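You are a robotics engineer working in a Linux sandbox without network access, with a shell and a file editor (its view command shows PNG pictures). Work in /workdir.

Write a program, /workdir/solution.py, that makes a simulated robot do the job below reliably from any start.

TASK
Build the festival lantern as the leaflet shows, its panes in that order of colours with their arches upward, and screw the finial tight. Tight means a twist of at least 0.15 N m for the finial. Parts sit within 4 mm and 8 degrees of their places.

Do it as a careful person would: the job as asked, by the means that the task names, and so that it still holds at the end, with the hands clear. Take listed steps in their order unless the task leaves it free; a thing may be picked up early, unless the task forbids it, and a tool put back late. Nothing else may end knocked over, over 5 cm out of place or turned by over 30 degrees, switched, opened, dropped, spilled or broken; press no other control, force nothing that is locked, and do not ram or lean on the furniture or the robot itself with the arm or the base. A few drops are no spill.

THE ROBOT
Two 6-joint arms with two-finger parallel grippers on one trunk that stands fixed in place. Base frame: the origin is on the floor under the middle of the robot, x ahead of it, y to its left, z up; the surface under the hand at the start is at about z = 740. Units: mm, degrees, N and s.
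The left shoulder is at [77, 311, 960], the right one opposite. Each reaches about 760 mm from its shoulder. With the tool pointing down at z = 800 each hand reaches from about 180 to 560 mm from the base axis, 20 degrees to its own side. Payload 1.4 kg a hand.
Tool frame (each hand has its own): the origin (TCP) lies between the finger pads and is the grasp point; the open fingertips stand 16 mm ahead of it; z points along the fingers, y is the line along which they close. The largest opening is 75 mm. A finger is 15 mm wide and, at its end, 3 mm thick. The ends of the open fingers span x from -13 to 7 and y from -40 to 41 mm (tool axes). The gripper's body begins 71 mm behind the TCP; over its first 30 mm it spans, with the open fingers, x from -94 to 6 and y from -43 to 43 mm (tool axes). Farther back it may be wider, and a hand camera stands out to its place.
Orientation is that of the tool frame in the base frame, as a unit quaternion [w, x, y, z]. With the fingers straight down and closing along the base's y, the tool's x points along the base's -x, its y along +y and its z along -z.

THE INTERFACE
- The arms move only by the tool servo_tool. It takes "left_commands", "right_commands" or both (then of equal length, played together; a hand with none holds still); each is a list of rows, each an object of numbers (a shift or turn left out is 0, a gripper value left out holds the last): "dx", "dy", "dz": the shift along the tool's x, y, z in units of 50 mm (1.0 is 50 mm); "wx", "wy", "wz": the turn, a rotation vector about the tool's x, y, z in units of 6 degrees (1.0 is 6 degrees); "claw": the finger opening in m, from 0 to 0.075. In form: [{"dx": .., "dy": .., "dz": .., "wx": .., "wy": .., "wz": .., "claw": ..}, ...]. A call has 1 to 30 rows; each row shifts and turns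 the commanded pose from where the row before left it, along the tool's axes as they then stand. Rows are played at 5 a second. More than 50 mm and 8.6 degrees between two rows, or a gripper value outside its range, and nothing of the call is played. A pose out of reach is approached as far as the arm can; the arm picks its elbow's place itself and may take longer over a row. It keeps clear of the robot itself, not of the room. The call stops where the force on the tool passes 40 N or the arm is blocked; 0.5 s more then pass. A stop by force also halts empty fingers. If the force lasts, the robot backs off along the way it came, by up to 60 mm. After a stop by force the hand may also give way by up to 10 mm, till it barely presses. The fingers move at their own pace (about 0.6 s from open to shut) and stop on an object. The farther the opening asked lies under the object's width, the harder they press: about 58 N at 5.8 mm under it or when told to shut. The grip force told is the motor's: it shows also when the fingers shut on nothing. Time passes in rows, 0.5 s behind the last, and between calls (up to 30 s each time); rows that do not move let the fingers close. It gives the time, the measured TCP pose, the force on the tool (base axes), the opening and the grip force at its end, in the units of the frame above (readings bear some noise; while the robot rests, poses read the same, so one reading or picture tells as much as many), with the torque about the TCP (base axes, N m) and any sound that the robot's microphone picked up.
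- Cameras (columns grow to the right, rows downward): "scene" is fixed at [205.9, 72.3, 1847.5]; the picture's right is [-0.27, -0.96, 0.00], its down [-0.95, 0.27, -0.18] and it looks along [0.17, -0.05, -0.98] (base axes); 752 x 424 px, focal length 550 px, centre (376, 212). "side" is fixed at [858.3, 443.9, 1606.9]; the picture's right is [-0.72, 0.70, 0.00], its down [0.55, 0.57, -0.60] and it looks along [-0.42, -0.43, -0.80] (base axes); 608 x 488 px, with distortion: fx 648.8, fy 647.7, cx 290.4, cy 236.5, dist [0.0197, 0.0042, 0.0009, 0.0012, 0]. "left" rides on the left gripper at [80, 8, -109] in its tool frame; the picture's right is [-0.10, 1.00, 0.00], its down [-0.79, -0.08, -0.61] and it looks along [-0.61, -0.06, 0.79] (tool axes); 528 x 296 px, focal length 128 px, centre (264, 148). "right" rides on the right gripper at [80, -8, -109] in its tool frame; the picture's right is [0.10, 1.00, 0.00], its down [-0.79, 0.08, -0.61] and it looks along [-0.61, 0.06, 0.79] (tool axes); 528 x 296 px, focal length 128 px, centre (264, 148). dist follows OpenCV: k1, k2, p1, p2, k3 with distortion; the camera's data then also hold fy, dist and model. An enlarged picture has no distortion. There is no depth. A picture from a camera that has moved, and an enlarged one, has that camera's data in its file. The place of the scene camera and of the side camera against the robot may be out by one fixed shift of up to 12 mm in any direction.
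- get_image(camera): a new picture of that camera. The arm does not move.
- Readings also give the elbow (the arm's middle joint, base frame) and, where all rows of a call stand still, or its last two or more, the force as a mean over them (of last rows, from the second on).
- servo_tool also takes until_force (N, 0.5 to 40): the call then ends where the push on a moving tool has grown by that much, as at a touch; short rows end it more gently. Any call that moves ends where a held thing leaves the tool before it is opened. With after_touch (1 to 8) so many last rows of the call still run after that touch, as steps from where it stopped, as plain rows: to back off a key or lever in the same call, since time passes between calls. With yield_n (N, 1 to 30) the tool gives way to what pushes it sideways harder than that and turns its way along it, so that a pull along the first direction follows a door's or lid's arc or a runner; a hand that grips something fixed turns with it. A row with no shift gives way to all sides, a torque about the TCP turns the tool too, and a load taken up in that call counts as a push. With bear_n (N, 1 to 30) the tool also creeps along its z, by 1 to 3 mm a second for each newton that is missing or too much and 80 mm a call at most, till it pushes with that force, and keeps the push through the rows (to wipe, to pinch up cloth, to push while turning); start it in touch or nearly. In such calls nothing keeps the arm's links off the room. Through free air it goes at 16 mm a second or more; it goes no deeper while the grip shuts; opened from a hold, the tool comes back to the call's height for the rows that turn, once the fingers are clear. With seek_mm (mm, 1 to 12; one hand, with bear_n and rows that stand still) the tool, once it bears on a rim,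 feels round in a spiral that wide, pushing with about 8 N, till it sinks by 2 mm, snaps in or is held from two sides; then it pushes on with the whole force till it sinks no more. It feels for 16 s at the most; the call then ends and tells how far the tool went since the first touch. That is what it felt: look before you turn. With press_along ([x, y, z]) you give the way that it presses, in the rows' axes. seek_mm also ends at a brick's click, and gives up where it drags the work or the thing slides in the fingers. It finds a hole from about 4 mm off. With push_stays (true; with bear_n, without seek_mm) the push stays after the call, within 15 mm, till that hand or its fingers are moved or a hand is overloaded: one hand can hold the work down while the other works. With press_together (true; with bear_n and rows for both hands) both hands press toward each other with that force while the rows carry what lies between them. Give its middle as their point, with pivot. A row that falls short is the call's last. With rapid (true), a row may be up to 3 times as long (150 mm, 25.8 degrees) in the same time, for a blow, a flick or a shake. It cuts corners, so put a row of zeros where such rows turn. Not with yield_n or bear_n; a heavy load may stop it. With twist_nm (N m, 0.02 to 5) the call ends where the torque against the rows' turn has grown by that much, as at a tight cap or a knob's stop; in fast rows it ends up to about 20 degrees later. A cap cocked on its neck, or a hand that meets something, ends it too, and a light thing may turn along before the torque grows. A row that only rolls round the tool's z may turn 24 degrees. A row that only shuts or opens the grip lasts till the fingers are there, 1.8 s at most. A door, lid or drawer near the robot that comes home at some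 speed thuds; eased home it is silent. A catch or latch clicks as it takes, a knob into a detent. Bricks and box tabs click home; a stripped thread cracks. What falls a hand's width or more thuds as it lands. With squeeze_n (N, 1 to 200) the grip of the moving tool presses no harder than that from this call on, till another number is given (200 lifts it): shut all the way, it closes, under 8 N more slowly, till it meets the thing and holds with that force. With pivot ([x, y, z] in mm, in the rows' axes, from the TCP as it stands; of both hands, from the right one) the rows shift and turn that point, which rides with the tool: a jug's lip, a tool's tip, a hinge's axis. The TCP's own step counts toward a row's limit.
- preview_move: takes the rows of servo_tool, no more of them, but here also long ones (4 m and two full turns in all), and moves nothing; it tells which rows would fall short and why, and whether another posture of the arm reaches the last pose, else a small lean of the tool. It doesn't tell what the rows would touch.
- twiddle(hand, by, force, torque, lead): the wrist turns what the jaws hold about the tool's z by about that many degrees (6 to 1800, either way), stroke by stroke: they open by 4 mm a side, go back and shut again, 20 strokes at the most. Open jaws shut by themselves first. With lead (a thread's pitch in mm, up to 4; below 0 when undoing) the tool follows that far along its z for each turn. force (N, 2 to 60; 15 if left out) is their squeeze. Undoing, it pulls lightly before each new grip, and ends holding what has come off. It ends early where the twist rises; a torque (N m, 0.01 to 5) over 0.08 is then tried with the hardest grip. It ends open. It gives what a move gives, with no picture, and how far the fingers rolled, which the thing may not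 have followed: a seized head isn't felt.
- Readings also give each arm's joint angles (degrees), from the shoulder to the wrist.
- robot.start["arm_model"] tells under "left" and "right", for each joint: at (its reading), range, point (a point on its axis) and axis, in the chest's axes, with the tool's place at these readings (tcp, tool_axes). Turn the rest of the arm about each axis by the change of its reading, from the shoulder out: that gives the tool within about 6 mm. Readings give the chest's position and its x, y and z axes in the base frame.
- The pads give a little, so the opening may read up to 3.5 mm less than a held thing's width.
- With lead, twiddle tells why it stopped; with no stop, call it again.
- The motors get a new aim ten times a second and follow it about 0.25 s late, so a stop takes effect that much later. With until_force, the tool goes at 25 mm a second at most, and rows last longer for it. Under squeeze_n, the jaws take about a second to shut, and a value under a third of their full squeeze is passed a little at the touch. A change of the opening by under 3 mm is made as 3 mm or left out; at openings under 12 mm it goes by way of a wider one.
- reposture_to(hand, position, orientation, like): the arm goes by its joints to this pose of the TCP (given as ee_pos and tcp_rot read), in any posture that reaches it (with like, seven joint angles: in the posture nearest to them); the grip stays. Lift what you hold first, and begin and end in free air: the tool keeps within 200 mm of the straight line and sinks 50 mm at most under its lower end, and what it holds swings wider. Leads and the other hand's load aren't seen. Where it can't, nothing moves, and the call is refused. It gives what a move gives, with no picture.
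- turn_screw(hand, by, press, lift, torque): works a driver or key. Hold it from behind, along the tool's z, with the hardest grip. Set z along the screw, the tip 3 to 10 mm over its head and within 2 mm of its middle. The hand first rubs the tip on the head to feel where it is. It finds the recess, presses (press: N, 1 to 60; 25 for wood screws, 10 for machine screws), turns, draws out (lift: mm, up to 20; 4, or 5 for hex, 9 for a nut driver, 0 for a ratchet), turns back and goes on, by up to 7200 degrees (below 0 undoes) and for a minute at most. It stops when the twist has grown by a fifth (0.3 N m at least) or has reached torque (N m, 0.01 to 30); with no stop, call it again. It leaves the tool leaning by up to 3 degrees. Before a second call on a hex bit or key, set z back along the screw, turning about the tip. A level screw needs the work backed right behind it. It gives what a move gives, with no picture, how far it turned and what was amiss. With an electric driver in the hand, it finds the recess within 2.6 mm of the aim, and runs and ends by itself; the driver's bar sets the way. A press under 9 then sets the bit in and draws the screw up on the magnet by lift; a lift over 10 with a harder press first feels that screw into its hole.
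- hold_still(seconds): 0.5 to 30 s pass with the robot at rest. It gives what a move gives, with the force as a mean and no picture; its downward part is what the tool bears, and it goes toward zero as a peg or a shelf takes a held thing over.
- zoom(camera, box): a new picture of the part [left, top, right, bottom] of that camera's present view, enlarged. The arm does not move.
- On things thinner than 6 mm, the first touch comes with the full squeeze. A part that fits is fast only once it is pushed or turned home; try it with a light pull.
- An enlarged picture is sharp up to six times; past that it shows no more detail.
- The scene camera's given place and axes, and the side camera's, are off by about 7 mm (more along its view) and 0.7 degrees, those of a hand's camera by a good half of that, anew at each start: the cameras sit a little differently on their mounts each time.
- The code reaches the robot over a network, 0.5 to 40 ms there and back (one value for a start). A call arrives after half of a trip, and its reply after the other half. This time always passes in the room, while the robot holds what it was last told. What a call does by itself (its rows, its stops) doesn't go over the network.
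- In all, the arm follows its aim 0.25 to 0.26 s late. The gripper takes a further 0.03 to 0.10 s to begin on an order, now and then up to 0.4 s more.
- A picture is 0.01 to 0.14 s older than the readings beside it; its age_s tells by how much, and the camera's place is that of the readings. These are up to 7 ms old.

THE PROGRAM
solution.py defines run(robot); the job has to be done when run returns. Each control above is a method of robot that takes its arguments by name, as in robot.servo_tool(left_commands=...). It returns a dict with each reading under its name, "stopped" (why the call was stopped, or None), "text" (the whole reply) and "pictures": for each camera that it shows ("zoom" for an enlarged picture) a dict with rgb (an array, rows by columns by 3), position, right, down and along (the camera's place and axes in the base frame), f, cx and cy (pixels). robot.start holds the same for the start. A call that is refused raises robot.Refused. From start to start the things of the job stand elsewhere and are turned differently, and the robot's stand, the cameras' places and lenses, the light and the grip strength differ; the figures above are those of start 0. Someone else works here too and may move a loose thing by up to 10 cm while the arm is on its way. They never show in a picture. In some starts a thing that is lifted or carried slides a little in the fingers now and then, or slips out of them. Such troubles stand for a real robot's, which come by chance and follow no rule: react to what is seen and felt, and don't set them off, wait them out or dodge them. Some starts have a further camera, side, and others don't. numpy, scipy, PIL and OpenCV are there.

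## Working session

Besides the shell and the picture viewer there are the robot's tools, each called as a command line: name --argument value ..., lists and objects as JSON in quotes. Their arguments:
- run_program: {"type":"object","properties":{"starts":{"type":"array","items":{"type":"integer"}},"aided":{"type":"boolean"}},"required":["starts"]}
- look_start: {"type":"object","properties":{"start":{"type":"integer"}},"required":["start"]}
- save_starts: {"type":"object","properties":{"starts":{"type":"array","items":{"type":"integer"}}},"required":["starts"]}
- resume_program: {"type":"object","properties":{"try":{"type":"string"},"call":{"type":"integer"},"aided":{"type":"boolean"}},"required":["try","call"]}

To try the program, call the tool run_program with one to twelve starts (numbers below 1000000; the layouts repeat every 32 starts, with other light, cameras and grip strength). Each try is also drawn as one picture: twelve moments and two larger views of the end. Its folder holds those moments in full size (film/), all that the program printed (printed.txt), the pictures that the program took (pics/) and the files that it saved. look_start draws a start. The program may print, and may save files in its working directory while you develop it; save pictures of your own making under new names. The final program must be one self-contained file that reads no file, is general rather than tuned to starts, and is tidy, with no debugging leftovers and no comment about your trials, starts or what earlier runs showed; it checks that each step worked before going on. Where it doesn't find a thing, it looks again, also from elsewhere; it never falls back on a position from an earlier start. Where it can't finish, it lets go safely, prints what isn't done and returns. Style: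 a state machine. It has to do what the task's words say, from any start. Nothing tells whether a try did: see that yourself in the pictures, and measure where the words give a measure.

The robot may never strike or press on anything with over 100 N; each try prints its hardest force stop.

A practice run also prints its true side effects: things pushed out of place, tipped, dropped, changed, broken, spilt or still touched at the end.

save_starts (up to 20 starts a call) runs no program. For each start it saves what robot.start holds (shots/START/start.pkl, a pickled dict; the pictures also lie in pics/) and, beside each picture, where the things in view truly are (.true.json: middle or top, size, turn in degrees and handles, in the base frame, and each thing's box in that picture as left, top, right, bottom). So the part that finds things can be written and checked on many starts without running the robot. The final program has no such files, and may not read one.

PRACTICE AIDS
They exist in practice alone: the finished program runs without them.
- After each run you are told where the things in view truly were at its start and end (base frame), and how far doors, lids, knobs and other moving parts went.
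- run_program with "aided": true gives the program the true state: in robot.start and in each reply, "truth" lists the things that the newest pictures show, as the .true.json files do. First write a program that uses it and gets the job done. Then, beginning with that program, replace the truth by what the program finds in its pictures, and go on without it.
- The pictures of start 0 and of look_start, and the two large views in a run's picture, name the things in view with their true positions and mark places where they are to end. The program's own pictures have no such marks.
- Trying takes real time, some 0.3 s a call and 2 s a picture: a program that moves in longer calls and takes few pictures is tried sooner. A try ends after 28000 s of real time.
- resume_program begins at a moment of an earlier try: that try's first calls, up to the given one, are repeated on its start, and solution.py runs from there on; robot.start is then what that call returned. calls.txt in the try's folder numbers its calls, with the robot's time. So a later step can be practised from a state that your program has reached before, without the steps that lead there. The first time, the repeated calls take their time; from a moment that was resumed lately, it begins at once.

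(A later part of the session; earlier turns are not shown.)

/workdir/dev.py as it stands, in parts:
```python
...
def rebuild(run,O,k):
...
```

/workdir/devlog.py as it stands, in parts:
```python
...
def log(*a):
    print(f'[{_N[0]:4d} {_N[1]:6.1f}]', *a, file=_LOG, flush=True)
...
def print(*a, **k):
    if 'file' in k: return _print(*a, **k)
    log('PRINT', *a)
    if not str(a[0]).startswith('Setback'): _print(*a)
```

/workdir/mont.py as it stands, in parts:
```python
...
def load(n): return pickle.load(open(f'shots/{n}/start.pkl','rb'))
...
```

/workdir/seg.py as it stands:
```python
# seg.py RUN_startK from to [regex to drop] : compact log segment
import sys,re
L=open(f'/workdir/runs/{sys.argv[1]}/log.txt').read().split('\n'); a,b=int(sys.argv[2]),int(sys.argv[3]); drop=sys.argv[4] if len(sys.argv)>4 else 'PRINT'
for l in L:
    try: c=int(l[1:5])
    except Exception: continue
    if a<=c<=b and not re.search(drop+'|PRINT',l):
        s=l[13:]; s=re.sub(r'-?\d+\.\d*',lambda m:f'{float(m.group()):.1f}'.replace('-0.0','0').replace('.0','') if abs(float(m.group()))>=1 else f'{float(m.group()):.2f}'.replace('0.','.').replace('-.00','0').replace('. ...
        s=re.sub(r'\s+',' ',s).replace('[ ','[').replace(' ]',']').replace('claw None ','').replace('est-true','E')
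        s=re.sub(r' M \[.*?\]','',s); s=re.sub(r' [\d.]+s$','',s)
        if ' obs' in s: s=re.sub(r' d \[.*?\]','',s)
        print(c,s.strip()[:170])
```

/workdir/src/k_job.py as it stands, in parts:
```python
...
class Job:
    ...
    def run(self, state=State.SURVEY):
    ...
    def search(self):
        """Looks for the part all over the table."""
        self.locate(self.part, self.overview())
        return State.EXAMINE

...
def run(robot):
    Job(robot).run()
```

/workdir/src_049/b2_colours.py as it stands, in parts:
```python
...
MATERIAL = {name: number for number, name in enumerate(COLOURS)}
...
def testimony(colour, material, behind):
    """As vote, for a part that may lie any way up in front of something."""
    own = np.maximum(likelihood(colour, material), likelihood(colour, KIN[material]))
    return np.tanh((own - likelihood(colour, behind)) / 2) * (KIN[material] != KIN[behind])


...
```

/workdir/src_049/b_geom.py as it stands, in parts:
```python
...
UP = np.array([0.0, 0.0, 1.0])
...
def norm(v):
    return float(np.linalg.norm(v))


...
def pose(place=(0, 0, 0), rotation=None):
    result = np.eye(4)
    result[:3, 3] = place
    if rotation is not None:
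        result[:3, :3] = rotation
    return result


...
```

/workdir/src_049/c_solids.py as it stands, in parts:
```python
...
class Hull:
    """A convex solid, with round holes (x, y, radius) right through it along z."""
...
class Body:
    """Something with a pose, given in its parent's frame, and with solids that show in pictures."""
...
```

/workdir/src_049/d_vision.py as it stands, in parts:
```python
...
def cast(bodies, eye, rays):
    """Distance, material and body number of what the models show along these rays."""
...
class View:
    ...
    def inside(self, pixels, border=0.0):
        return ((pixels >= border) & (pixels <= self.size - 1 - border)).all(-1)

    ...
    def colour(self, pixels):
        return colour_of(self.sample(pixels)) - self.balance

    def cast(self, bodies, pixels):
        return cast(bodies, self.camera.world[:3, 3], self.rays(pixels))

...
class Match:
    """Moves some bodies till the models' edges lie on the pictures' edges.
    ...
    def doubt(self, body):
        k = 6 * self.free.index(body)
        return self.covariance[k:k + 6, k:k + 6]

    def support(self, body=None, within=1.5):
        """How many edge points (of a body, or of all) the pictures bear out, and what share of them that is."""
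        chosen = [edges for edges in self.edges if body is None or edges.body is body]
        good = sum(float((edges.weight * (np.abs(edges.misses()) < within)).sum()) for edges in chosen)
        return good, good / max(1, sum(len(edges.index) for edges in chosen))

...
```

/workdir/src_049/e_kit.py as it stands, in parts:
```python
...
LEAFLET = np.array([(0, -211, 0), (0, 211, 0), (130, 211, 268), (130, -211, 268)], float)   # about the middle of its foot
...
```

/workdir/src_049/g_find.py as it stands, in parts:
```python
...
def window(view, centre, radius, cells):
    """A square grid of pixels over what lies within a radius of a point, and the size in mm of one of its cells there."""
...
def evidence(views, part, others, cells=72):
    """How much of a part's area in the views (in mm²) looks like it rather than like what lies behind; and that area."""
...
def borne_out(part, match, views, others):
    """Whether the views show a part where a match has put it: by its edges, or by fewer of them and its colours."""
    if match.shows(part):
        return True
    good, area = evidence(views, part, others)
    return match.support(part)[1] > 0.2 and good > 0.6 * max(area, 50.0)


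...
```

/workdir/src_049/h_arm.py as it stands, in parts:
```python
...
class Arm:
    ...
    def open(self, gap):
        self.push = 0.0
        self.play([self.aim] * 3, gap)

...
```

View /workdir/v/b.png

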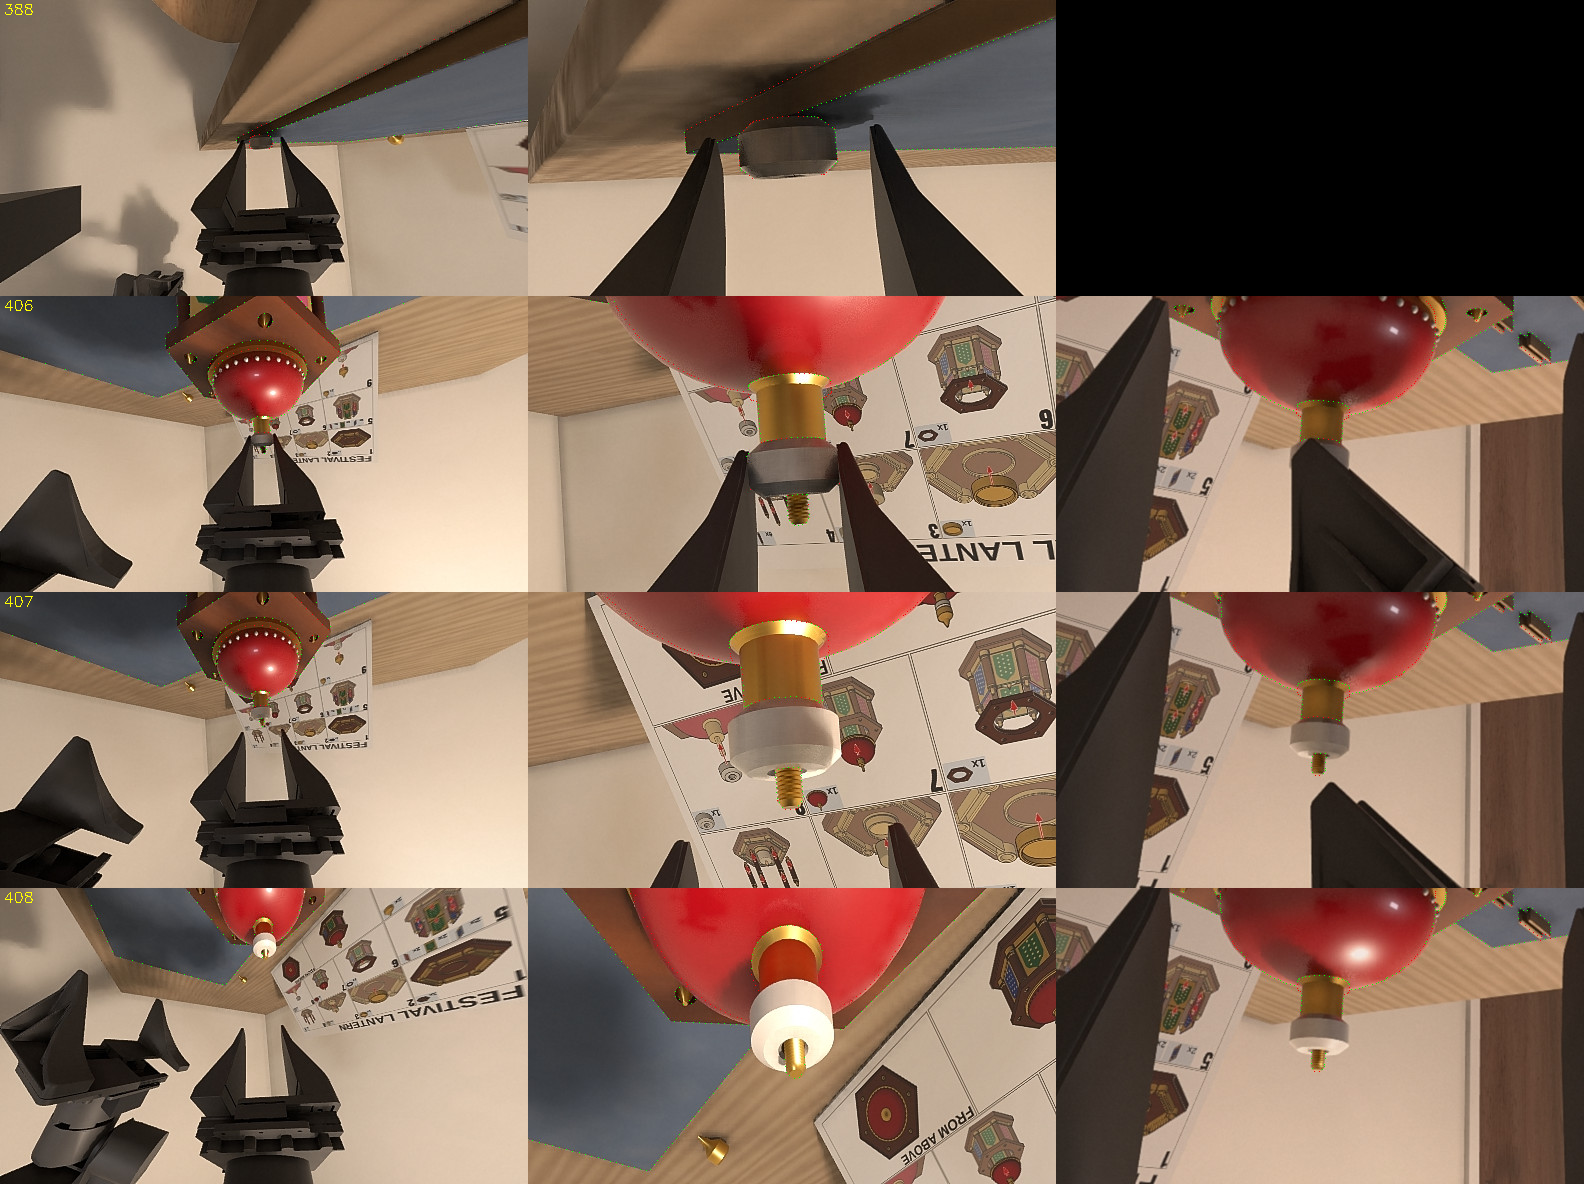

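View /workdir/v/a.png

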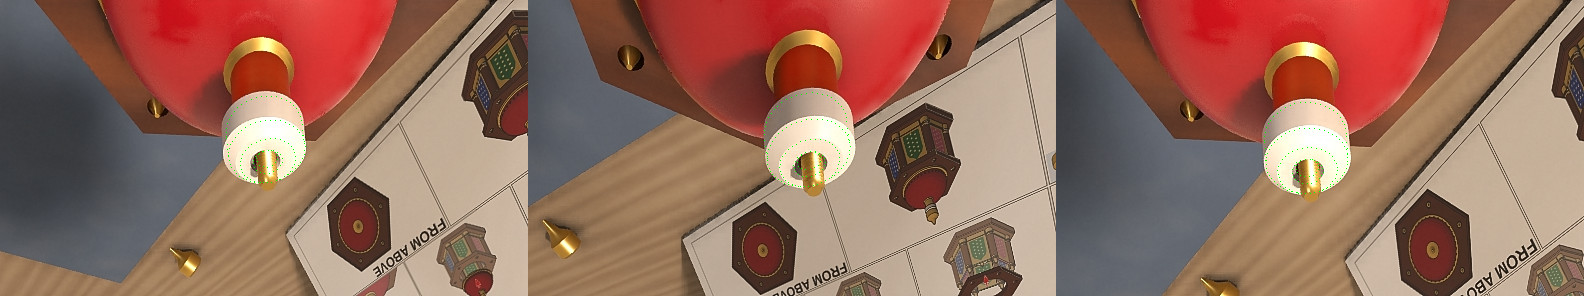

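```bash
cd /workdir && cut -c1-200 src/b2_colours.py | grep -v "^    \[\|^        \[" | head -90; cat rf.py; cat src/i_room.py; cat src/e_kit.py
```

```text
# ---------------------------------------------------------------------------- colours

# Each material has two typical looks, relative to the blue mat in the same picture:
# (share, mean, deviations, correlations) of the logarithms of red / green, blue / green and green.
COLOURS = {
    'other': [(0.50, (0.160, -0.200, -0.60), (0.150, 0.150, 0.60), (-0.60, 0.00, 0.00)),
              (0.50, (0.150, -0.200, 0.45), (0.070, 0.090, 0.35), (-0.60, 0.00, 0.00))],
    'mat': [(0.11, (0.004, -0.011, -0.61), (0.022, 0.024, 0.18), (-0.21, -0.11, 0.12)),
            (0.89, (-0.000, 0.001, -0.02), (0.018, 0.019, 0.13), (-0.24, -0.08, 0.07))],
    'table': [(0.04, (0.253, -0.346, -0.51), (0.032, 0.054, 0.23), (-0.77, 0.01, 0.02)),
              (0.96, (0.250, -0.341, 0.22), (0.021, 0.025, 0.17), (-0.46, -0.56, 0.36))],
    'backdrop': [(0.50, (0.250, -0.341, 0.22), (0.025, 0.030, 0.25), (-0.46, -0.56, 0.36)),     # the table or the leaflet
                 (0.50, (0.140, -0.195, 0.55), (0.030, 0.035, 0.22), (-0.40, -0.36, 0.14))],
    'board': [(0.60, (0.290, -0.400, -1.00), (0.040, 0.060, 0.30), (-0.30, 0.00, 0.00)),
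              (0.40, (0.280, -0.380, -0.30), (0.040, 0.060, 0.30), (-0.30, 0.00, 0.00))],
    'wood': [(0.54, (0.520, -0.418, -0.48), (0.054, 0.063, 0.21), (-0.78, 0.46, -0.21)),
             (0.46, (0.442, -0.326, -0.26), (0.077, 0.063, 0.21), (-0.90, -0.62, 0.54))],
    'wood side': [(0.74, (0.554, -0.344, -1.16), (0.055, 0.082, 0.23), (-0.63, -0.07, -0.24)),
                  (0.26, (0.395, -0.165, -1.01), (0.103, 0.072, 0.30), (-0.76, -0.48, 0.13))],
    'bore': [(0.60, (0.540, -0.320, -2.10), (0.160, 0.150, 0.40), (-0.50, 0.30, -0.40)),
             (0.40, (0.550, -0.450, -1.40), (0.140, 0.250, 0.35), (-0.50, 0.00, 0.00))],
    'brass': [(0.84, (0.355, -0.907, 0.16), (0.046, 0.088, 0.25), (-0.82, -0.76, 0.62)),
              (0.16, (0.059, -0.282, 0.85), (0.041, 0.191, 0.11), (-0.59, -0.08, 0.09))],
    'brass side': [(0.18, (0.841, -1.171, -1.51), (0.163, 0.263, 0.36), (0.54, -0.76, -0.84)),
                   (0.82, (0.696, -1.190, -0.86), (0.115, 0.201, 0.29), (-0.76, -0.64, 0.44))],
    'gilt': [(0.24, (0.408, -0.813, -0.51), (0.175, 0.174, 0.21), (-0.60, -0.21, 0.05)),
             (0.76, (0.359, -0.862, -0.10), (0.069, 0.181, 0.32), (-0.80, -0.65, 0.44))],
    'outer gilt': [(0.63, (0.630, -1.440, -0.62), (0.070, 0.250, 0.31), (-0.30, -0.20, 0.00)),
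                   (0.37, (0.200, -0.550, -0.55), (0.080, 0.170, 0.31), (-0.70, 0.00, 0.00))],
    'inner gilt': [(0.37, (0.570, -1.750, -0.70), (0.045, 0.270, 0.39), (-0.40, -0.30, 0.00)),
                   (0.63, (0.510, -1.510, -0.34), (0.045, 0.260, 0.39), (-0.60, -0.30, 0.00))],
    'frame': [(0.06, (0.183, -0.413, -0.21), (0.449, 0.273, 0.44), (0.53, -0.41, 0.04)),
              (0.94, (0.316, -0.687, 0.00), (0.035, 0.097, 0.18), (-0.55, -0.41, 0.17))],
    'flame': [(0.52, (0.479, -0.949, -0.17), (0.018, 0.048, 0.21), (-0.23, -0.18, 0.02)),
              (0.48, (0.416, -0.835, 0.23), (0.045, 0.146, 0.26), (-0.67, -0.11, -0.52))],
    'stand': [(0.56, (0.293, -0.363, -0.95), (0.036, 0.054, 0.21), (-0.61, -0.16, 0.09)),
              (0.44, (0.279, -0.347, -0.61), (0.054, 0.078, 0.34), (-0.89, -0.29, 0.24))],
    'finger': [(0.92, (0.159, -0.178, -0.79), (0.032, 0.044, 0.19), (-0.55, -0.09, -0.11)),
               (0.08, (0.141, -0.183, 0.13), (0.084, 0.115, 0.34), (-0.97, 0.02, -0.07))],
    'wax': [(0.29, (0.210, -0.342, -0.11), (0.020, 0.027, 0.24), (-0.38, -0.19, 0.17)),
            (0.71, (0.183, -0.310, 0.55), (0.019, 0.026, 0.23), (-0.48, -0.57, 0.65))],
    'bead': [(0.30, (0.146, -0.193, 0.21), (0.027, 0.044, 0.26), (-0.73, -0.04, -0.10)),
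             (0.70, (0.126, -0.181, 0.70), (0.022, 0.021, 0.13), (-0.40, -0.36, 0.14))],
    'red': [(0.69, (1.286, -0.098, -0.77), (0.143, 0.052, 0.19), (0.68, -0.72, -0.46)),
            (0.31, (0.901, -0.145, -0.56), (0.246, 0.054, 0.45), (0.11, -0.83, 0.11))],
    'pink': [(0.43, (0.608, 0.074, -0.39), (0.117, 0.071, 0.19), (0.76, -0.42, -0.31)),
             (0.57, (0.669, -0.000, -0.34), (0.108, 0.088, 0.21), (0.73, -0.73, -0.50))],
    'blue': [(0.29, (-0.161, 0.447, -0.79), (0.139, 0.112, 0.18), (-0.87, 0.22, -0.24)),
             (0.71, (0.028, 0.194, -0.44), (0.085, 0.128, 0.26), (-0.80, 0.39, -0.61))],
    'green': [(0.33, (-0.545, -0.625, -0.46), (0.298, 0.103, 0.13), (0.36, 0.14, 0.30)),
              (0.67, (-0.166, -0.448, -0.28), (0.148, 0.114, 0.21), (0.03, 0.59, 0.17))],
}
USUAL_MAT = np.array([-0.05, 0.085, 4.65])
MATERIAL = {name: number for number, name in enumerate(COLOURS)}
LOOK_SHARE, LOOK_MEAN, LOOK_DEVIATION, LOOK_CORRELATION = (
    np.array([[look[k] for look in looks] for looks in COLOURS.values()]) for k in range(4))
LOOK_SPREAD = LOOK_DEVIATION[..., None] * np.linalg.cholesky(
    np.insert(LOOK_CORRELATION, 0, 1.0, -1)[..., [[0, 1, 2], [1, 0, 3], [2, 3, 0]]])
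LOOK_WHITEN = np.linalg.inv(LOOK_SPREAD)
LOOK_PEAK = np.log(LOOK_SHARE * np.linalg.det(LOOK_WHITEN)) + 2.0


def colour_of(rgb):
    """Two colour ratios and the brightness, all as logarithms."""
    logs = np.log(np.asarray(rgb, np.float32) + 6.0)
    return np.stack([logs[..., 0] - logs[..., 1], logs[..., 2] - logs[..., 1], logs[..., 1]], -1)


def mat_colour(rgb):
    """The colour of the blue mat in a picture, which serves as its white balance; None if too little shows.

    Whatever the light, the mat is known by how its hue differs from the table's.
    """
    def counts(hues):
        return cv2.boxFilter(np.histogram2d(*hues.T, [bins, bins])[0], -1, (3, 3), normalize=False)

    colour, bins = colour_of(cv2.blur(rgb, (5, 5))[::3, ::3]).reshape(-1, 3), np.linspace(-0.4, 0.4, 41)
    colour = colour[np.abs(colour[:, 2] - USUAL_MAT[2]) < 0.8]
    mat, table = counts(colour[:, :2]), counts(colour[:, :2] - LOOK_MEAN[MATERIAL['table'], 1, :2])
    peak = np.unravel_index((mat * table).argmax(), mat.shape)
    if min(mat[peak], table[peak]) < 150:
        return None
    colour = colour[np.abs(colour[:, :2] - bins[list(peak)] - 0.01).max(1) < 0.07]
    return np.median(colour[colour[:, 2] >= np.median(colour[:, 2])], 0)


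def likelihood(colour, material):
    """How well colours (relative to the mat's) suit materials, as a logarithm; 0 is no better than chance."""
    off = np.einsum('...ij,...j->...i', LOOK_WHITEN[material], colour[..., None, :] - LOOK_MEAN[material])
from dev import *
# replay of FIND entries
@functools.cache
def obs(run): return pickle.load(open(f'/workdir/runs/{run}/obs.pkl','rb'))
def entry(run,call,kind=None):
    O=obs(run); return next(k for k,o in enumerate(O) if o['n']==-1 and o['call']==call and (kind is None or o['find']==kind))
def setup(run,k):
    O=obs(run); o=O[k]; F=fixtures(); F[2].T=o['base']
    leaf=Body('leaflet', [Hull(np.r_[LEAFLET, LEAFLET * [0, 1, 0] + [150, 0, 0]], 'other')], o['leaf'])
    others=F+[leaf]+[Part(n,T.copy()) for n,T in o['parts']]; p=Part(o['name'],o['T0'].copy()); pm=picmap(run); n=len(o['cams'])
    if o['find']=='find_near':
        prev=[q for q in O[:k] if q['n']>0][-n:]; fs=[pm[q['call']-len(q['cams'])+2] for q in prev]
    else: fs=[pm[c] for c in sorted(c for c in pm if c<=o['call'])[-n:]]
    vs=[View(loadpic(f),Body('c',T=T.copy()),b) for f,T,b in zip(fs,o['camT'],o['bals'])]
    return o,vs,p,others
def desc(p): return f'c{p.centre.round(1)} ax{p.T[:3,2].round(2)}'
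if __name__=='__main__':
    run=sys.argv[1]; o,vs,p,others=setup(run,entry(run,int(sys.argv[2]),'find_near')); ims=[]
    print('run gave',o['ok'],carry(o['T'],p.middle),o['T'][:3,2])
    c=likely_poses(vs,p,others,p.centre,22,[p.T]); C=[v.camera.T.copy() for v in vs]
    for s,T in [(0,p.T)]+c:
        p.T=T; a=desc(p); sc,p.T,per=settle(vs,p,others,vs[1:]); m=Match(vs,others+[p],{p:[.01]*6},[4],[p],3.0)
        print(f'{s:.0f}',a,'->',desc(p),f'{sc:.0f}',per,'ev',np.round(evidence(vs,p,others,110)),'sup',np.round(m.support(p,2),2),f'h{p.height_over_ground(p.T):.1f}')
        ims+= [overlay(v,others+[p],1,only=[p]) for v in vs]
    sheet(ims,len(vs)*(2 if len(vs)==1 else 1),'v/a.png')


# ---------------------------------------------------------------------------- what is in the way

class Bulk:
    """The room that a hand takes up at one opening, with what it holds, in the tool's frame."""

    def __init__(self, hulls):
        self.skin = np.concatenate([hull.skin(7.0) for hull in hulls])
        self.low, self.high = self.skin.min(0), self.skin.max(0)
        self.hulls = hulls

    @staticmethod
    @functools.cache
    def of_hand(gap):
        camera = box((70, -25, -140), (108, 25, -102))
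        stalk = Hull(np.r_[camera, box((-20, -20, -150), (-10, 20, -105))], 'finger')
        heel = Hull(box((-98, -27 - gap / 2, -70), (-66, 27 + gap / 2, -50)), 'finger')
        return Bulk(hand_solids(gap) + [stalk, heel])

    @staticmethod
    def of_load(part):
        low, high = part.skin.min(0), part.skin.max(0)
        if part.name in PANE_COLOURS:
            corners = box(low, high)
        else:
            corners = [polar(1.035 * high[1], angle, z) for angle in range(0, 360, 30) for z in (low[2], high[2])]
        return Bulk([Hull(carry(part.T, corners), 'other')])

    def distance(self, points, limit):
        points = points[((points > self.low - limit) & (points < self.high + limit)).all(1)]
        return min([limit] + [distance_to(hull, points) for hull in self.hulls])


def distance_to(hull, points):
    return (hull.planes[:, :3] @ points.T + hull.planes[:, 3:]).max(0).min(initial=np.inf)


class Room:
    """The things round the robot, as far as they are known."""

    FAR = 25.0

    def __init__(self, board, leaflet):
        self.fixtures, self.parts = fixtures(), []
        self.mishaps = []   # poses of a hand in which something has gone wrong
        _, mat, self.base, stands = self.fixtures
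        self.fittings, self.stands = (np.concatenate([solid.skin(3.0) for solid in solids])
                                      for solids in (self.base.solids[1:], stands.solids))
        table = box((-400, -1000, -60), (600, 1000, TABLE_Z))
        self.leaflet = Body('leaflet', [Hull(np.r_[LEAFLET, LEAFLET * [0, 1, 0] + [150, 0, 0]], 'other')], leaflet)
        leaflet = carry(leaflet, (self.leaflet.solids[0].corners - [75, 0, 0]) * [1.12, 1.02, 1.1] + [75, 0, 0])
        chest = carry(inverse(board), box((-100, -450, 600), (163, 450, 853)))
        self.floors = [Hull(table, 'table'), mat.solids[0]]
        shoulders = [carry(inverse(board), [polar(67, angle, z) + [60, y, 0] for angle in range(0, 360, 30) for z in (600, 1000)])
                     for y in (-300, 300)]
        self.walls = [Hull(corners, 'other') for corners in [leaflet, chest] + shoulders]

    def scene(self, *without):
        return self.fixtures + [self.leaflet] + [part for part in self.parts if part not in without]

    def obstacles(self, *without):
        parts = [part for part in self.parts if part not in without and (part.parent is None or part.rides_on(self.base))]
        return np.concatenate([self.stands, carry(self.base.T, self.fittings)] + [carry(part.world, part.berth) for part in parts])

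    def clearance(self, arm, joints, bulks, obstacles):
        """How far a hand, its load and its wrist are from the ground, and from all other things."""
        T, links = arm.bones(joints)
        skin = carry(T, np.concatenate([bulk.skin for bulk in bulks]))
        obstacles = obstacles[np.abs(obstacles - T[:3, 3]).max(1) < 330]
        local = carry(inverse(T), obstacles)
        high = obstacles[obstacles[:, 2] > links[:, 2].min() - 70][::3]
        around = [bulk.distance(local, self.FAR) for bulk in bulks]
        around += [min(distance_to(wall, skin) - 4, distance_to(wall, links) - 42) for wall in self.walls]
        around.append(np.linalg.norm(high[:, None] - links, axis=2).min(initial=np.inf) - 42)
        below = [distance_to(floor, skin) for floor in self.floors]
        below.append(distance_to(self.base.solids[0], carry(inverse(self.base.T), skin)))
        return min(self.FAR, *below), min(around)

# ---------------------------------------------------------------------------- the kit and the hands

TABLE_Z, TABLE_LOW, TABLE_HIGH = -9.0, (-230.0, -750.0), (420.0, 480.0)
LEAFLET = np.array([(0, -211, 0), (0, 211, 0), (130, 211, 268), (130, -211, 268)], float)   # about the middle of its foot
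MAT_LOW, MAT_HIGH = np.array([-200.0, -410.0]), np.array([120.0, 410.0])
FLOOR_Z, RIM_Z = 16.0, 28.0     # the top of the lantern's base, and of its sockets and rails
SOCKET_RADIUS = 66.0
SLOT_RADIUS = SOCKET_RADIUS * math.cos(math.pi / 6)
PILLAR_STANDS = [pose((x, y, 0)) for x in (-100, -25, 50) for y in (145, 200)]
PANE_STANDS = [pose((x, y, 0)) for x in (-100, -25, 50) for y in (272, 352)]
PANE_COLOURS = ('green', 'blue', 'pink')    # as on the leaflet: from the back round to the left, twice


def rail(T, profile, material, faces=()):
    """A bar along y beside a pane's foot, with this profile of (x, z)."""
    return Hull(carry(T, [(x, y, z) for x, z in profile for y in (-22.6, 22.6)]), material, faces)


def fixtures():
    """The table, the board, the lantern's base and the stands."""
    tops = [(UP, 'wood')] + [(polar(1, angle, 0.85), 'wood') for angle in range(0, 360, 60)]
    base = [Hull(hexagon(76.2, 0) + hexagon(76.2, 14.1) + hexagon(74.6, FLOOR_Z), 'wood side', tops),
            Lathe([(26.4, FLOOR_Z, 'brass side'), (26.4, 20.4, 'brass'), (23.8, 20.4, 'brass side'), (23.8, FLOOR_Z, '')])]
    for angle in range(0, 360, 60):
        base.append(Lathe([(8.5, FLOOR_Z, 'brass side'), (8.5, RIM_Z, 'brass'), (5.8, RIM_Z, 'brass'),
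                           (4.8, RIM_Z - 1, 'brass side'), (4.8, FLOOR_Z, '')], polar(SOCKET_RADIUS, angle + 30)))
        for side in (0, 180):
            T = spun(angle + side, polar(SLOT_RADIUS, angle))
            profile = [(2.25, FLOOR_Z), (5.65, FLOOR_Z), (5.65, RIM_Z), (3.65, RIM_Z), (2.25, RIM_Z - 1.4)]
            base.append(rail(T, profile, 'brass side', [(UP, 'brass'), (T[:3, :3] @ [-1, 0, 1], 'brass')]))
    stands = [Lathe([(9.45, 0, 'stand'), (9.45, 11.8, 'stand'), (5, 11.8, 'stand'), (5, 0, '')], T[:3, 3])
              for T in PILLAR_STANDS]
    stands += [rail(T @ spun(side), [(2.4, 0), (5.3, 0), (5.3, 11), (2.4, 11)], 'stand')
               for T in PANE_STANDS for side in (0, 180)]
    return [Body('table', [Hull(box((*TABLE_LOW, -40), (*TABLE_HIGH, TABLE_Z)), 'table')]),
            Body('board', [Hull(box((*MAT_LOW, TABLE_Z), (*MAT_HIGH, 0)), 'board', [(UP, 'mat')])]),
            Body('base', base), Body('stands', stands)]


def pane_solids(colour):
    arch = [(18, 15.5), (18, 60), (15, 69), (0, 79.5)]
    window = [(x, side * y, z) for x in (-2.05, 2.05) for side in (-1, 1) for y, z in arch]
    return [Hull(box((-2, -23.5, 0), (2, 23.5, 86)), colour, [((1, 0, 0), 'frame'), ((-1, 0, 0), 'frame')]),
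            Hull(window, colour)]


SOLIDS = {
    'holder': [Lathe([(0, 0, 'gilt'), (22.5, 0, 'outer gilt'), (23, 0.5, 'outer gilt'), (23, 15.2, 'gilt'), (22.4, 15.8, 'gilt'),
                      (20.4, 15.8, 'gilt'), (19.5, 14.9, 'inner gilt'), (19.5, 8.3, 'gilt'), (0, 8.3, '')])],
    'candle': [Lathe([(0, 0, 'wax'), (19, 0, 'wax'), (19, 29.8, 'wax'), (18.1, 30.7, 'wax'), (1.5, 30.7, 'flame'),
                      (4.5, 38.5, 'flame'), (3.6, 45, 'flame'), (0, 52, '')])],
    'pillar': [Lathe([(0, 0, 'gilt'), (3.4, 0, 'gilt'), (4.5, 2.5, 'gilt'), (4.5, 12, 'wood side'), (7.2, 12, 'wood side'),
                      (7.2, 14.5, 'frame'), (7.2, 19, 'wood side'), (7.2, 83, 'frame'), (7.2, 87.5, 'wood side'),
                      (7.2, 90, 'wood side'), (3.9, 90, 'gilt'), (3.9, 100, 'gilt'), (0.8, 106, 'gilt'), (0, 106, '')])],
    'ring': [Hull(hexagon(71, 0) + hexagon(71, 12), 'wood side', [(UP, 'wood'), (-UP, 'wood')],
                  [(0, 0, 45.8)] + [(*polar(SOCKET_RADIUS, 30 + 60 * k)[:2], 4.5) for k in range(6)])],
    'dome': [Lathe([(0, 0, 'gilt'), (44, 0, 'gilt'), (44, 7.2, 'gilt'), (52, 7.2, 'gilt'), (52, 10, 'gilt'), (47.6, 10, 'red')]
                   + [(47.6 * math.cos(a), 16 + 36.8 * math.sin(a), 'red') for a in np.linspace(0.02, 1.25, 8)]
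                   + [(11.2, 51.9, 'gilt'), (11.2, 54.6, 'gilt'), (8.8, 54.6, 'gilt'), (8.8, 68, 'gilt'),
                      (2.9, 68, 'gilt'), (2.9, 88, 'gilt'), (1.5, 90, 'gilt'), (0, 90, '')])],
    'bead': [Lathe([(3.5, 1.2, 'bead'), (4.8, 0, 'bead'), (9.1, 0, 'bead'), (12.6, 3, 'bead'), (12.6, 11.3, 'bead'),
                    (9.1, 14.3, 'bead'), (4.8, 14.3, 'bead'), (3.5, 13.1, 'finger'), (3.5, 1.2, '')])],
    'finial': [Lathe([(0, 12, 'bore'), (3.3, 12, 'bore'), (3.3, 0, 'gilt'), (10, 0, 'gilt'), (12.75, 2.2, 'gilt'),
                      (12.75, 14, 'gilt'), (6, 20.3, 'gilt'), (0.9, 34, 'gilt'), (0, 34, '')])],
    **{colour: pane_solids(colour) for colour in PANE_COLOURS},
}

PADS = pose((0.8, 0, 12))   # where the fingers take things, in the tool's frame
FINGER = ((16, -5, 6.7, 2.7), (-11.8, -26.1, 7.4, 7.1), (-44.5, -62, 7, 21.2), (-60, -94, 7, 27))  # z, x, x, thickness


@functools.cache
def hand_solids(gap):
    """The fingers at this opening, the gripper's body and the wrist, in the tool's frame."""
    solids = [Hull(box((-94, -45, -101), (7, 45, -60)), 'finger'), Hull(box((-80, -36, -200), (-10, 36, -101)), 'finger')]
    for side in (1, -1):
        rings = [[(x, side * (gap / 2 + y), z) for x in (low, high) for y in (0, thick)] for z, low, high, thick in FINGER]
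        solids += [Hull(a + b, 'finger') for a, b in zip(rings, rings[1:])]
    return solids


CAMERA_SOLIDS = [Hull(box((-12, -12, -27), (12, 12, -3)), 'finger'),     # its case and its stalk, in its own frame
                 Hull(np.r_[box((-6, -10, -21), (6, -10, -9)), box((-6, -85, 20), (6, -85, 32))], 'finger')]
```

```bash
cd /workdir && sed -n 90,120p src/b2_colours.py; sed -n 30,70p dev.py; cat t_bel.py | head -30
```

```text
    off = np.einsum('...ij,...j->...i', LOOK_WHITEN[material], colour[..., None, :] - LOOK_MEAN[material])
    return np.maximum((LOOK_PEAK[material] - 3.5 * np.log1p((off ** 2).sum(-1) / 4.0)).max(-1), 0.0)


def vote(colour, material, other):
    """From 1, where a colour speaks for a material, to -1, where it speaks for the other."""
    return np.tanh((likelihood(colour, material) - likelihood(colour, other)) / 2)


KIN = np.arange(len(COLOURS))
KIN[MATERIAL['wood side']] = MATERIAL['wood']   # a side that is turned up to the light looks like a top


def testimony(colour, material, behind):
    """As vote, for a part that may lie any way up in front of something."""
    own = np.maximum(likelihood(colour, material), likelihood(colour, KIN[material]))
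    return np.tanh((own - likelihood(colour, behind)) / 2) * (KIN[material] != KIN[behind])


def distinct_pairs():
    """Which two materials differ enough for the edge between them to show."""
    numbers = np.arange(len(COLOURS))
    typical = LOOK_MEAN[:, :, None] + 1.5 * np.r_[np.eye(3), -np.eye(3)] @ LOOK_SPREAD.swapaxes(-1, -2)
    votes = vote(typical[:, None], numbers[:, None, None, None], numbers[:, None, None])
    clarity = (votes.mean(-1) * LOOK_SHARE[:, None]).sum(-1)
    return clarity + clarity.T > 1.5


DISTINCT = distinct_pairs()
LIKE_THE_ROOM = [MATERIAL['table'], MATERIAL['bead']]   # the table ends anywhere, and the leaflet is white
DISTINCT[LIKE_THE_ROOM, MATERIAL['other']] = DISTINCT[MATERIAL['other'], LIKE_THE_ROOM] = False
def sheet(ims,nc,out):
    H=max(i.shape[0] for i in ims); W=max(i.shape[1] for i in ims)
    ims=[cv2.copyMakeBorder(i,0,H-i.shape[0],0,W-i.shape[1],0) for i in ims]
    while len(ims)%nc: ims.append(ims[0]*0)
    cv2.imwrite(out,np.vstack([np.hstack(ims[i:i+nc]) for i in range(0,len(ims),nc)]))
def stocked():
    s=fixtures()+[Body('pillar',SOLIDS['pillar'],T.copy()) for T in PILLAR_STANDS]
    return s+[Body(c,SOLIDS[c],T.copy()) for c,T in zip(['pink','blue','blue','green','green','pink'],PANE_STANDS)]
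def wide_of(run,o):
    "the wide picture that belongs to an observation record"
    best=None
    for f in glob.glob(f'/workdir/runs/{run}/pics/*_{o["side"]}.json'):
        d=norm(np.array(json.load(open(f))['position'])-carry(o['read'],[80,8 if o['side']=='left' else -8,-109]))
        if best is None or d<best[0]: best=(d,f[:-5]+'.png')
    return View(loadpic(best[1]),Body('c',T=o['tool']@o['mount']),o['bal'])
@functools.cache
def picmap(run):
    calls=[int(l.split()[0]) for l in open(f'/workdir/runs/{run}/calls.txt') if l.split()[3] in('zoom','get_image')]
    fs=sorted((f for f in glob.glob(f'/workdir/runs/{run}/pics/*.png') if not os.path.basename(f).startswith('000')),key=lambda f:int(os.path.basename(f).split('_')[0]))
    return dict(zip(calls,fs))
def rebuild(run,O,k):
    "views, scene and parts of observation k"
    o=O[k]; n=len(o['cams']); d=f'/workdir/runs/{run}/pics/'; tools=[]
    def hand(o):
        t=Body('hand',hand_solids(round(o['gap'])),o['tool'].copy()); c=Body('cam',CAMERA_SOLIDS,o['mount'].copy(),t); tools.extend([t,c]); return c
    c=hand(o); vs=[]
    for j in range(n):
        f=picmap(run)[o['call']-n+1+j]
        if j==2: w=[p for p in O[:k] if p['side'] not in (o['side'],'')][-1]; vs.append(View(loadpic(f),hand(w),w['bal']))
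        else: vs.append(View(loadpic(f),c,o['bal']))
    parts=[Part(n,T.copy(),s) for n,T,s,_ in o['parts']]; F=fixtures()
    if 'base' in o: F[2].T=o['base']
    return vs,F+parts+tools,parts
def true_of(o,n,name):
    t=o['truth']; t=t['things'] if isinstance(t,dict) else t
    return [dict(x,c=np.array(x['centre'])-origin(n)) for x in t if name in x['name'].split()[-1]]
from dev import *
def one(run):
    O=pickle.load(open(f'runs/{run}/obs.pkl','rb')); out=[]; n=0
    for k in range(8,len(O),5):
        try: vs,scene,parts=rebuild(run,O,k)
        except Exception as e: continue
        for p in parts:
            others=[b for b in scene if b is not p]; good,area=evidence(vs[:1],p,others,40); sc=vs[0].f/norm(p.centre-vs[0].camera.world[:3,3])
            if area>max(700,120/sc**2):
                n+=1
                if good<0.0*area: out.append(f'{run} o{O[k]["n"]} {p.name} {p.centre.round()} {good/area:.2f} area {area:.0f}')
    return f'{run} n={n} low={len(out)}\n'+'\n'.join(out[:14])
if __name__=='__main__':
    from multiprocessing import Pool
    print('\n'.join(Pool(2).map(one,sys.argv[1:])))
```

```bash
cd /workdir && cat > t_bead.py <<'EOF'
from dev import *
import re
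def ev2(views,part,others,mats):
    good=area=0
    for view in views:
        pixels, cell = window(view, part.centre, 1.12 * part.radius, 72)
        pixels = pixels[view.inside(pixels)]
        depth, material, _ = view.cast([part], pixels)
        pixels, material, depth = (each[np.isfinite(depth)] for each in (pixels, material, depth))
        behind_depth, behind, _ = view.cast(others, pixels)
        shows = (depth < behind_depth) & np.isin(behind,[MATERIAL[m] for m in mats])
        if shows.any():
            good += float(testimony(view.colour(pixels[shows][None])[0], material[shows], behind[shows]).sum()) * cell ** 2
            area += int(shows.sum()) * cell ** 2
    return good/max(area,1),area
def one(run):
    try: O=pickle.load(open(f'runs/{run}/obs.pkl','rb'))
    except Exception: return ''
    L=open(f'runs/{run}/log.txt').read().split('\n'); out=[]; K={o['n']:k for k,o in enumerate(O) if o['n']>0}
    for i,l in enumerate(L):
        m=re.search('STATE check (dome|bead)',l)
        if not m: continue
        n=int(re.search(r' obs(\d+)',next(x for x in L[i:] if ' obs' in x))[1]); o=O[K[n]]
        vs,scene,parts=rebuild(run,O,K[n]); dome=next(p for p in parts if p.name=='dome'); bead=next(p for p in parts if p.name=='bead')
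        if dome.T[2,3]<100 or (m[1]=='bead' and bead.T[2,3]<150): continue
        scene.append(Body('leaflet', [Hull(np.r_[LEAFLET, LEAFLET * [0, 1, 0] + [150, 0, 0]], 'other')], o['leaf']))
        bead.T=dome.T@pose(68*UP); others=[b for b in scene if b is not bead]
        g0=ev2(vs[1:],bead,others,['gilt'])
        mt=Match(vs,scene,{bead:bead.doubt((1,1,2),4)},[7,5,4],[bead]); g,a=evidence(vs[1:],bead,others); g1=ev2(vs[1:],bead,others,['gilt'])
        out.append(f'{run[-3:]} {"POS" if m[1]=="bead" else "neg"} v{len(vs)} sup {mt.support(bead)[0]:3.0f}/{mt.support(bead)[1]:.2f} ev {g/max(a,1):5.2f} gilt {g0[0]:5.2f} {g1[0]:5.2f} ({g1[1]:.0f}) moved {norm(bead.T[:3,3]-(dome.T@pose(68*UP))[:3,3]):.1f} borne {borne_out(bead,mt,vs[1:],others)}')
    return '\n'.join(out)
if __name__=='__main__':
    from multiprocessing import Pool
    runs=[os.path.basename(d) for r in sys.argv[1:] for d in sorted(glob.glob(f'runs/{r}_*'))]
    print('\n'.join(sorted(l for s in Pool(2).map(one,runs) for l in s.split('\n') if l)))
EOF
export OMP_NUM_THREADS=1 OPENBLAS_NUM_THREADS=1; python3 t_bead.py 045 048 049 2>&1 | sort -k2,2 -s | cut -c1-120
```

```text
100 POS v3 sup  32/0.82 ev  0.72 gilt  0.86  0.85 (314) moved 0.7 borne True
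102 POS v3 sup  15/0.36 ev  0.51 gilt  0.69  0.70 (282) moved 0.4 borne False
103 POS v3 sup  26/0.62 ev  0.76 gilt  0.84  0.88 (292) moved 0.7 borne True
105 POS v3 sup  83/0.77 ev  0.87 gilt  0.81  0.87 (369) moved 1.0 borne True
106 POS v3 sup  58/0.77 ev  0.78 gilt  0.88  0.84 (313) moved 0.7 borne True
109 POS v3 sup  60/0.69 ev  0.67 gilt  0.76  0.72 (291) moved 0.5 borne True
110 POS v3 sup  28/0.63 ev  0.73 gilt  0.74  0.82 (293) moved 1.0 borne True
112 POS v3 sup  60/0.78 ev  0.78 gilt  0.84  0.82 (305) moved 0.5 borne True
113 POS v3 sup  31/0.71 ev  0.51 gilt  0.71  0.70 (284) moved 0.7 borne True
114 POS v3 sup  63/0.74 ev  0.87 gilt  0.79  0.85 (260) moved 0.9 borne True
115 POS v3 sup  18/0.47 ev  0.48 gilt  0.65  0.69 (272) moved 0.3 borne True
116 POS v3 sup  82/0.89 ev  0.85 gilt  0.87  0.93 (374) moved 1.4 borne True
117 POS v3 sup  37/0.59 ev  0.73 gilt  0.78  0.75 (291) moved 0.2 borne True
118 POS v3 sup  54/0.79 ev  0.72 gilt  0.88  0.83 (311) moved 0.7 borne True
119 POS v3 sup  27/0.63 ev  0.59 gilt  0.79  0.84 (288) moved 0.8 borne True
128 POS v3 sup  28/0.71 ev  0.70 gilt  0.88  0.89 (296) moved 0.6 borne True
129 POS v3 sup  31/0.73 ev  0.77 gilt  0.87  0.90 (294) moved 0.6 borne True
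131 POS v3 sup  16/0.41 ev  0.50 gilt  0.64  0.59 (273) moved 0.4 borne False
132 POS v3 sup  24/0.67 ev  0.83 gilt  0.86  0.88 (286) moved 0.5 borne True
133 POS v3 sup  27/0.64 ev  0.70 gilt  0.78  0.81 (295) moved 0.4 borne True
134 POS v3 sup  21/0.57 ev  0.70 gilt  0.84  0.81 (299) moved 0.4 borne True
135 POS v3 sup  28/0.67 ev  0.75 gilt  0.81  0.82 (297) moved 0.4 borne True
136 POS v3 sup  56/0.85 ev  0.83 gilt  0.89  0.87 (310) moved 0.9 borne True
137 POS v3 sup  74/0.78 ev  0.85 gilt  0.81  0.81 (266) moved 0.9 borne True
143 POS v3 sup  25/0.55 ev  0.66 gilt  0.79  0.76 (293) moved 0.9 borne True
t97 POS v3 sup  29/0.70 ev  0.75 gilt  0.86  0.87 (292) moved 0.6 borne True
t98 POS v3 sup  29/0.64 ev  0.65 gilt  0.84  0.83 (304) moved 0.2 borne True
100 neg v3 sup   0/0.00 ev -0.20 gilt -0.96 -0.96 (283) moved 0.0 borne False
102 neg v3 sup   5/0.23 ev  0.37 gilt -0.67 -0.66 (225) moved 0.4 borne False
103 neg v3 sup   4/0.19 ev -0.03 gilt -0.76 -0.73 (222) moved 1.0 borne False
105 neg v3 sup   1/0.02 ev -0.12 gilt -0.89 -0.90 (314) moved 1.2 borne False
106 neg v3 sup   5/0.23 ev  0.16 gilt -0.85 -0.80 (203) moved 2.5 borne False
109 neg v3 sup   0/0.00 ev -0.46 gilt -0.93 -0.93 (283) moved 0.4 borne False
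110 neg v3 sup   1/0.04 ev -0.19 gilt -0.91 -0.88 (232) moved 1.4 borne False
112 neg v3 sup   4/0.17 ev -0.03 gilt -0.80 -0.80 (242) moved 0.0 borne False
113 neg v3 sup   3/0.14 ev  0.22 gilt -0.82 -0.82 (204) moved 1.5 borne False
114 neg v3 sup   0/0.00 ev -0.41 gilt -0.96 -0.96 (272) moved 0.1 borne False
115 neg v3 sup   7/0.32 ev  0.28 gilt -0.61 -0.58 (211) moved 1.3 borne False
116 neg v3 sup   3/0.14 ev -0.02 gilt -0.88 -0.86 (215) moved 1.7 borne False
117 neg v3 sup   0/0.00 ev -0.44 gilt -0.96 -0.96 (280) moved 0.0 borne False
118 neg v3 sup   6/0.33 ev  0.43 gilt -0.73 -0.65 (202) moved 2.3 borne False
119 neg v3 sup   4/0.08 ev -0.29 gilt -0.91 -0.91 (226) moved 2.3 borne False
128 neg v3 sup   2/0.10 ev  0.05 gilt -0.90 -0.88 (242) moved 1.7 borne False
129 neg v3 sup   4/0.16 ev  0.02 gilt -0.77 -0.76 (235) moved 1.1 borne False
131 neg v3 sup   7/0.31 ev  0.30 gilt -0.78 -0.77 (208) moved 1.2 borne False
132 neg v3 sup   3/0.17 ev  0.20 gilt -0.87 -0.88 (203) moved 2.3 borne False
133 neg v3 sup   4/0.21 ev -0.03 gilt -0.94 -0.93 (203) moved 3.1 borne False
134 neg v3 sup   5/0.29 ev  0.27 gilt -0.88 -0.83 (187) moved 3.5 borne False
135 neg v3 sup   6/0.28 ev  0.13 gilt -0.63 -0.59 (209) moved 1.3 borne False
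136 neg v3 sup   6/0.16 ev -0.15 gilt -0.82 -0.83 (262) moved 1.7 borne False
137 neg v3 sup   1/0.04 ev -0.51 gilt -0.97 -0.96 (182) moved 1.3 borne False
143 neg v3 sup   4/0.23 ev  0.06 gilt -0.83 -0.83 (204) moved 2.0 borne False
t97 neg v3 sup   7/0.29 ev -0.23 gilt -0.92 -0.87 (204) moved 2.8 borne False
t98 neg v3 sup   2/0.08 ev -0.21 gilt -0.93 -0.95 (342) moved 2.4 borne False
```

```bash
cd /workdir && python3 seg.py 049_start140 424 470 | cut -c1-230 | head -80; python3 seg.py 049_start140 520 530 | cut -c1-230; ls runs/049_start140/f*.jpg | tail -22
```

```text
424 play l n5 tcp [45.1 200.1 79.1] err [-.05 -.60 1.8] .28 F [-.90 .10 .80] gap 30.1 g0
426 obs108 l tcp [45 199.2 78.7] sup 679/.86
426 pillar [50 200 0] ax[-.33 0] | E [-.30 -.02 0] tilt 0 moved [.01 -.02 0 0 .12 0] sup 135/.85
427 play l n2 tcp [44.8 200.3 77.8] err [.02 -.61 1.4] .34 F [-.30 .20 0] gap 30.1 g0
429 obs109 l tcp [44.9 200.2 77.7] sup 702/.86
429 pillar [50 199.9 -.01] ax[-.23 .03] | E [-.22 -.03 -.01] tilt 0 moved [-.02 -.03 -.01 -.02 .10 0] sup 136/.85
430 play l n6 claw 0 {'squeeze_n': 30} tcp [45.5 200.3 78.4] err [.60 -.51 2.1] .28 F [0 -.90 1] gap 14.1 g31
431 play l n4 tcp [45.6 200.2 93.2] err [.04 -1.1 -.82] .20 F [0 -.50 -.90] gap 14.1 g30.3
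432 STOPPED stopped in row 5 (left hand): the held thing left the tool; the commanded pose is now the measured one
433 play l n5 tcp [46.6 200.3 111.1] err [1 -1.4 .05] .25 F [.30 -.20 .60] gap 6.6 g39.7
433 SETBACK fetch the left arm was stopped: stopped in row 5 (left hand): the held thing left the tool; the commanded pose is now the measured one
433 STATE recover pillar sb1 rt833
434 STATE examine pillar sb1 rt838
435 play l n17 tcp [32 175.1 175.3] err [.48 .04 1.1] .25 F [-.90 .30 .30] gap 6.6 g39.3
437 obs110 l tcp [31.9 175.6 175.9] sup 417/.86
438 play l n16 tcp [44 199.7 175.8] err [.14 .98 1] .51 F [-1 -.10 -.20] gap 6.6 g40
440 obs111 l tcp [44 199.9 176.2] sup 594/.84
440 FIND find_near False pillar [50 200 0] ax[-.31 .10] | E [20.7 -7.9 -68] tilt 20 z1 perched False moved 0
440 STATE search pillar sb2 rt859
441 play l n26 tcp [-377.7 430.8 249.6] err [.71 .06 -.17] .31 F [1.3 .70 .70] gap 6.6 g39.4
442 play r n24 tcp [-368.2 -555.5 250.6] err [-3 .92 -1.6] .27 F [.40 .10 0] gap 75 g.10
449 FIND find_part False pillar [50 200 0] ax[-.31 .10] | E [49.7 134.1 -16] tilt 0 z1 perched False moved 0
450 play r n24 claw 75 tcp [-137.2 -206.3 266.4] err [-1.9 -.33 -.23] .36 F [-1 .30 -.60] gap 75 g0
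452 obs112 r tcp [-136.6 -204.4 267] sup 752/.88
456 FIND find_part True pillar [67.7 -142.1 7.1] ax[31.7 -47.8] | E [97 -120.3 -61.9] tilt 0 z0 perched False moved 392
456 STATE examine pillar sb2 rt891
457 play r n13 tcp [62 -210.7 93.2] err [-1.9 -2.8 -1.4] .57 F [-1.5 .30 .30] gap 75 g.10
459 obs113 r tcp [54 -209.2 91.1] sup 349/.86
460 play r n12 tcp [58.2 -177.7 126.7] err [-3.3 -2.5 -2.8] .51 F [1.7 1.1 .20] gap 75 g0
462 obs114 r tcp [66.1 -181.6 128.3] sup 138/.85
462 FIND find_near True pillar [70.2 -140.5 9.1] ax[29.3 -49.2] | E [97.3 -120 -61.8] tilt 0 z-.03 perched True moved .40
462 STATE choose pillar sb2 rt904
462 STATE plan pillar sb2 rt904
462 STATE choose pillar sb2 rt905
462 STATE plan pillar sb2 rt905
462 STATE nudge pillar sb2 rt905
462 SETBACK nudge no hand can bring the pillar to its place
462 STATE recover pillar sb3 rt913
462 STATE examine pillar sb3 rt913
463 play r n4 tcp [68.7 -175.2 127.7] err [-2.1 -2.2 -.89] .39 F [-1.3 -.60 -.20] gap 75 g.20
465 obs115 r tcp [69 -175.4 128.5] sup 144/.88
466 play r n11 tcp [69.7 -202.5 128.8] err [-2.4 -2.3 -.91] .60 F [-1.1 .20 -.40] gap 75 g.10
468 obs116 r tcp [71.6 -204.7 128.1] sup 340/.87
468 FIND find_near True pillar [75.4 -136.7 9.7] ax[22.2 -52.8] | E [95.9 -119.6 -59.3] tilt 0 z0 perched False moved 2.8
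468 STATE choose pillar sb3 rt930
468 STATE plan pillar sb3 rt930
468 STATE nudge pillar sb3 rt931
468 SETBACK nudge no hand can bring the pillar to its place
468 STATE recover pillar sb4 rt936
468 STATE examine pillar sb4 rt936
469 play r n4 tcp [68.9 -200.1 129.8] err [-2.1 -1.7 -1.9] .62 F [-.40 -.50 .30] gap 75 g0
520 play r n7 tcp [72.9 -183.1 128.4] err [-2.2 -1.5 .34] .53 F [-.90 -.50 .70] gap 75 g0
522 obs134 r tcp [72.6 -182.5 129.3] sup 124/.91
523 play r n11 tcp [74.9 -210.7 126.2] err [-2.5 -2.2 -3] .59 F [-.60 .10 -.10] gap 75 g.10
525 obs135 r tcp [75.5 -212.1 126.3] sup 323/.87
525 FIND find_near True pillar [85.6 -144.4 5.1] ax[18.6 -54.2] | E [102.7 -128.5 -62] tilt 0 z.04 perched True moved .30
525 STATE choose pillar sb14 rt1141
525 STATE plan pillar sb14 rt1141
525 STATE nudge pillar sb14 rt1141
525 SETBACK nudge no hand can bring the pillar to its place
525 STATE give_up pillar sb15 rt1142
526 play r n3 claw 75 tcp [75.7 -212.1 126.6] err [-2.4 -2.2 -2.7] .67 F [-.30 0 -.10] gap 75 g.10
527 play r n5 tcp [65.9 -220.8 153.1] err [-2.2 -2.9 -3.3] .49 F [.20 -.90 -.70] gap 75 g0
527 STATE finish pillar sb15 rt1146
528 play r n30 tcp [-367.9 -561.5 251.4] err [-5 .58 -2.5] .53 F [.50 0 .20] gap 75 g0
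528 END cpu 194.6
runs/049_start140/f0065_in_hand_holder.jpg
runs/049_start140/f0071_in_hand_holder.jpg
runs/049_start140/f0077_in_hand_holder.jpg
runs/049_start140/f0083_in_hand_holder.jpg
runs/049_start140/f0098_near_candle.jpg
runs/049_start140/f0147_in_hand_candle.jpg
runs/049_start140/f0440_near_pillar.jpg
runs/049_start140/f0449_part_pillar.jpg
runs/049_start140/f0456_part_pillar.jpg
runs/049_start140/f0462_near_pillar.jpg
runs/049_start140/f0468_near_pillar.jpg
runs/049_start140/f0474_near_pillar.jpg
runs/049_start140/f0477_near_pillar.jpg
runs/049_start140/f0483_near_pillar.jpg
runs/049_start140/f0489_near_pillar.jpg
runs/049_start140/f0492_near_pillar.jpg
runs/049_start140/f0498_near_pillar.jpg
runs/049_start140/f0504_near_pillar.jpg
runs/049_start140/f0510_near_pillar.jpg
runs/049_start140/f0516_near_pillar.jpg
runs/049_start140/f0519_near_pillar.jpg
runs/049_start140/f0525_near_pillar.jpg
```

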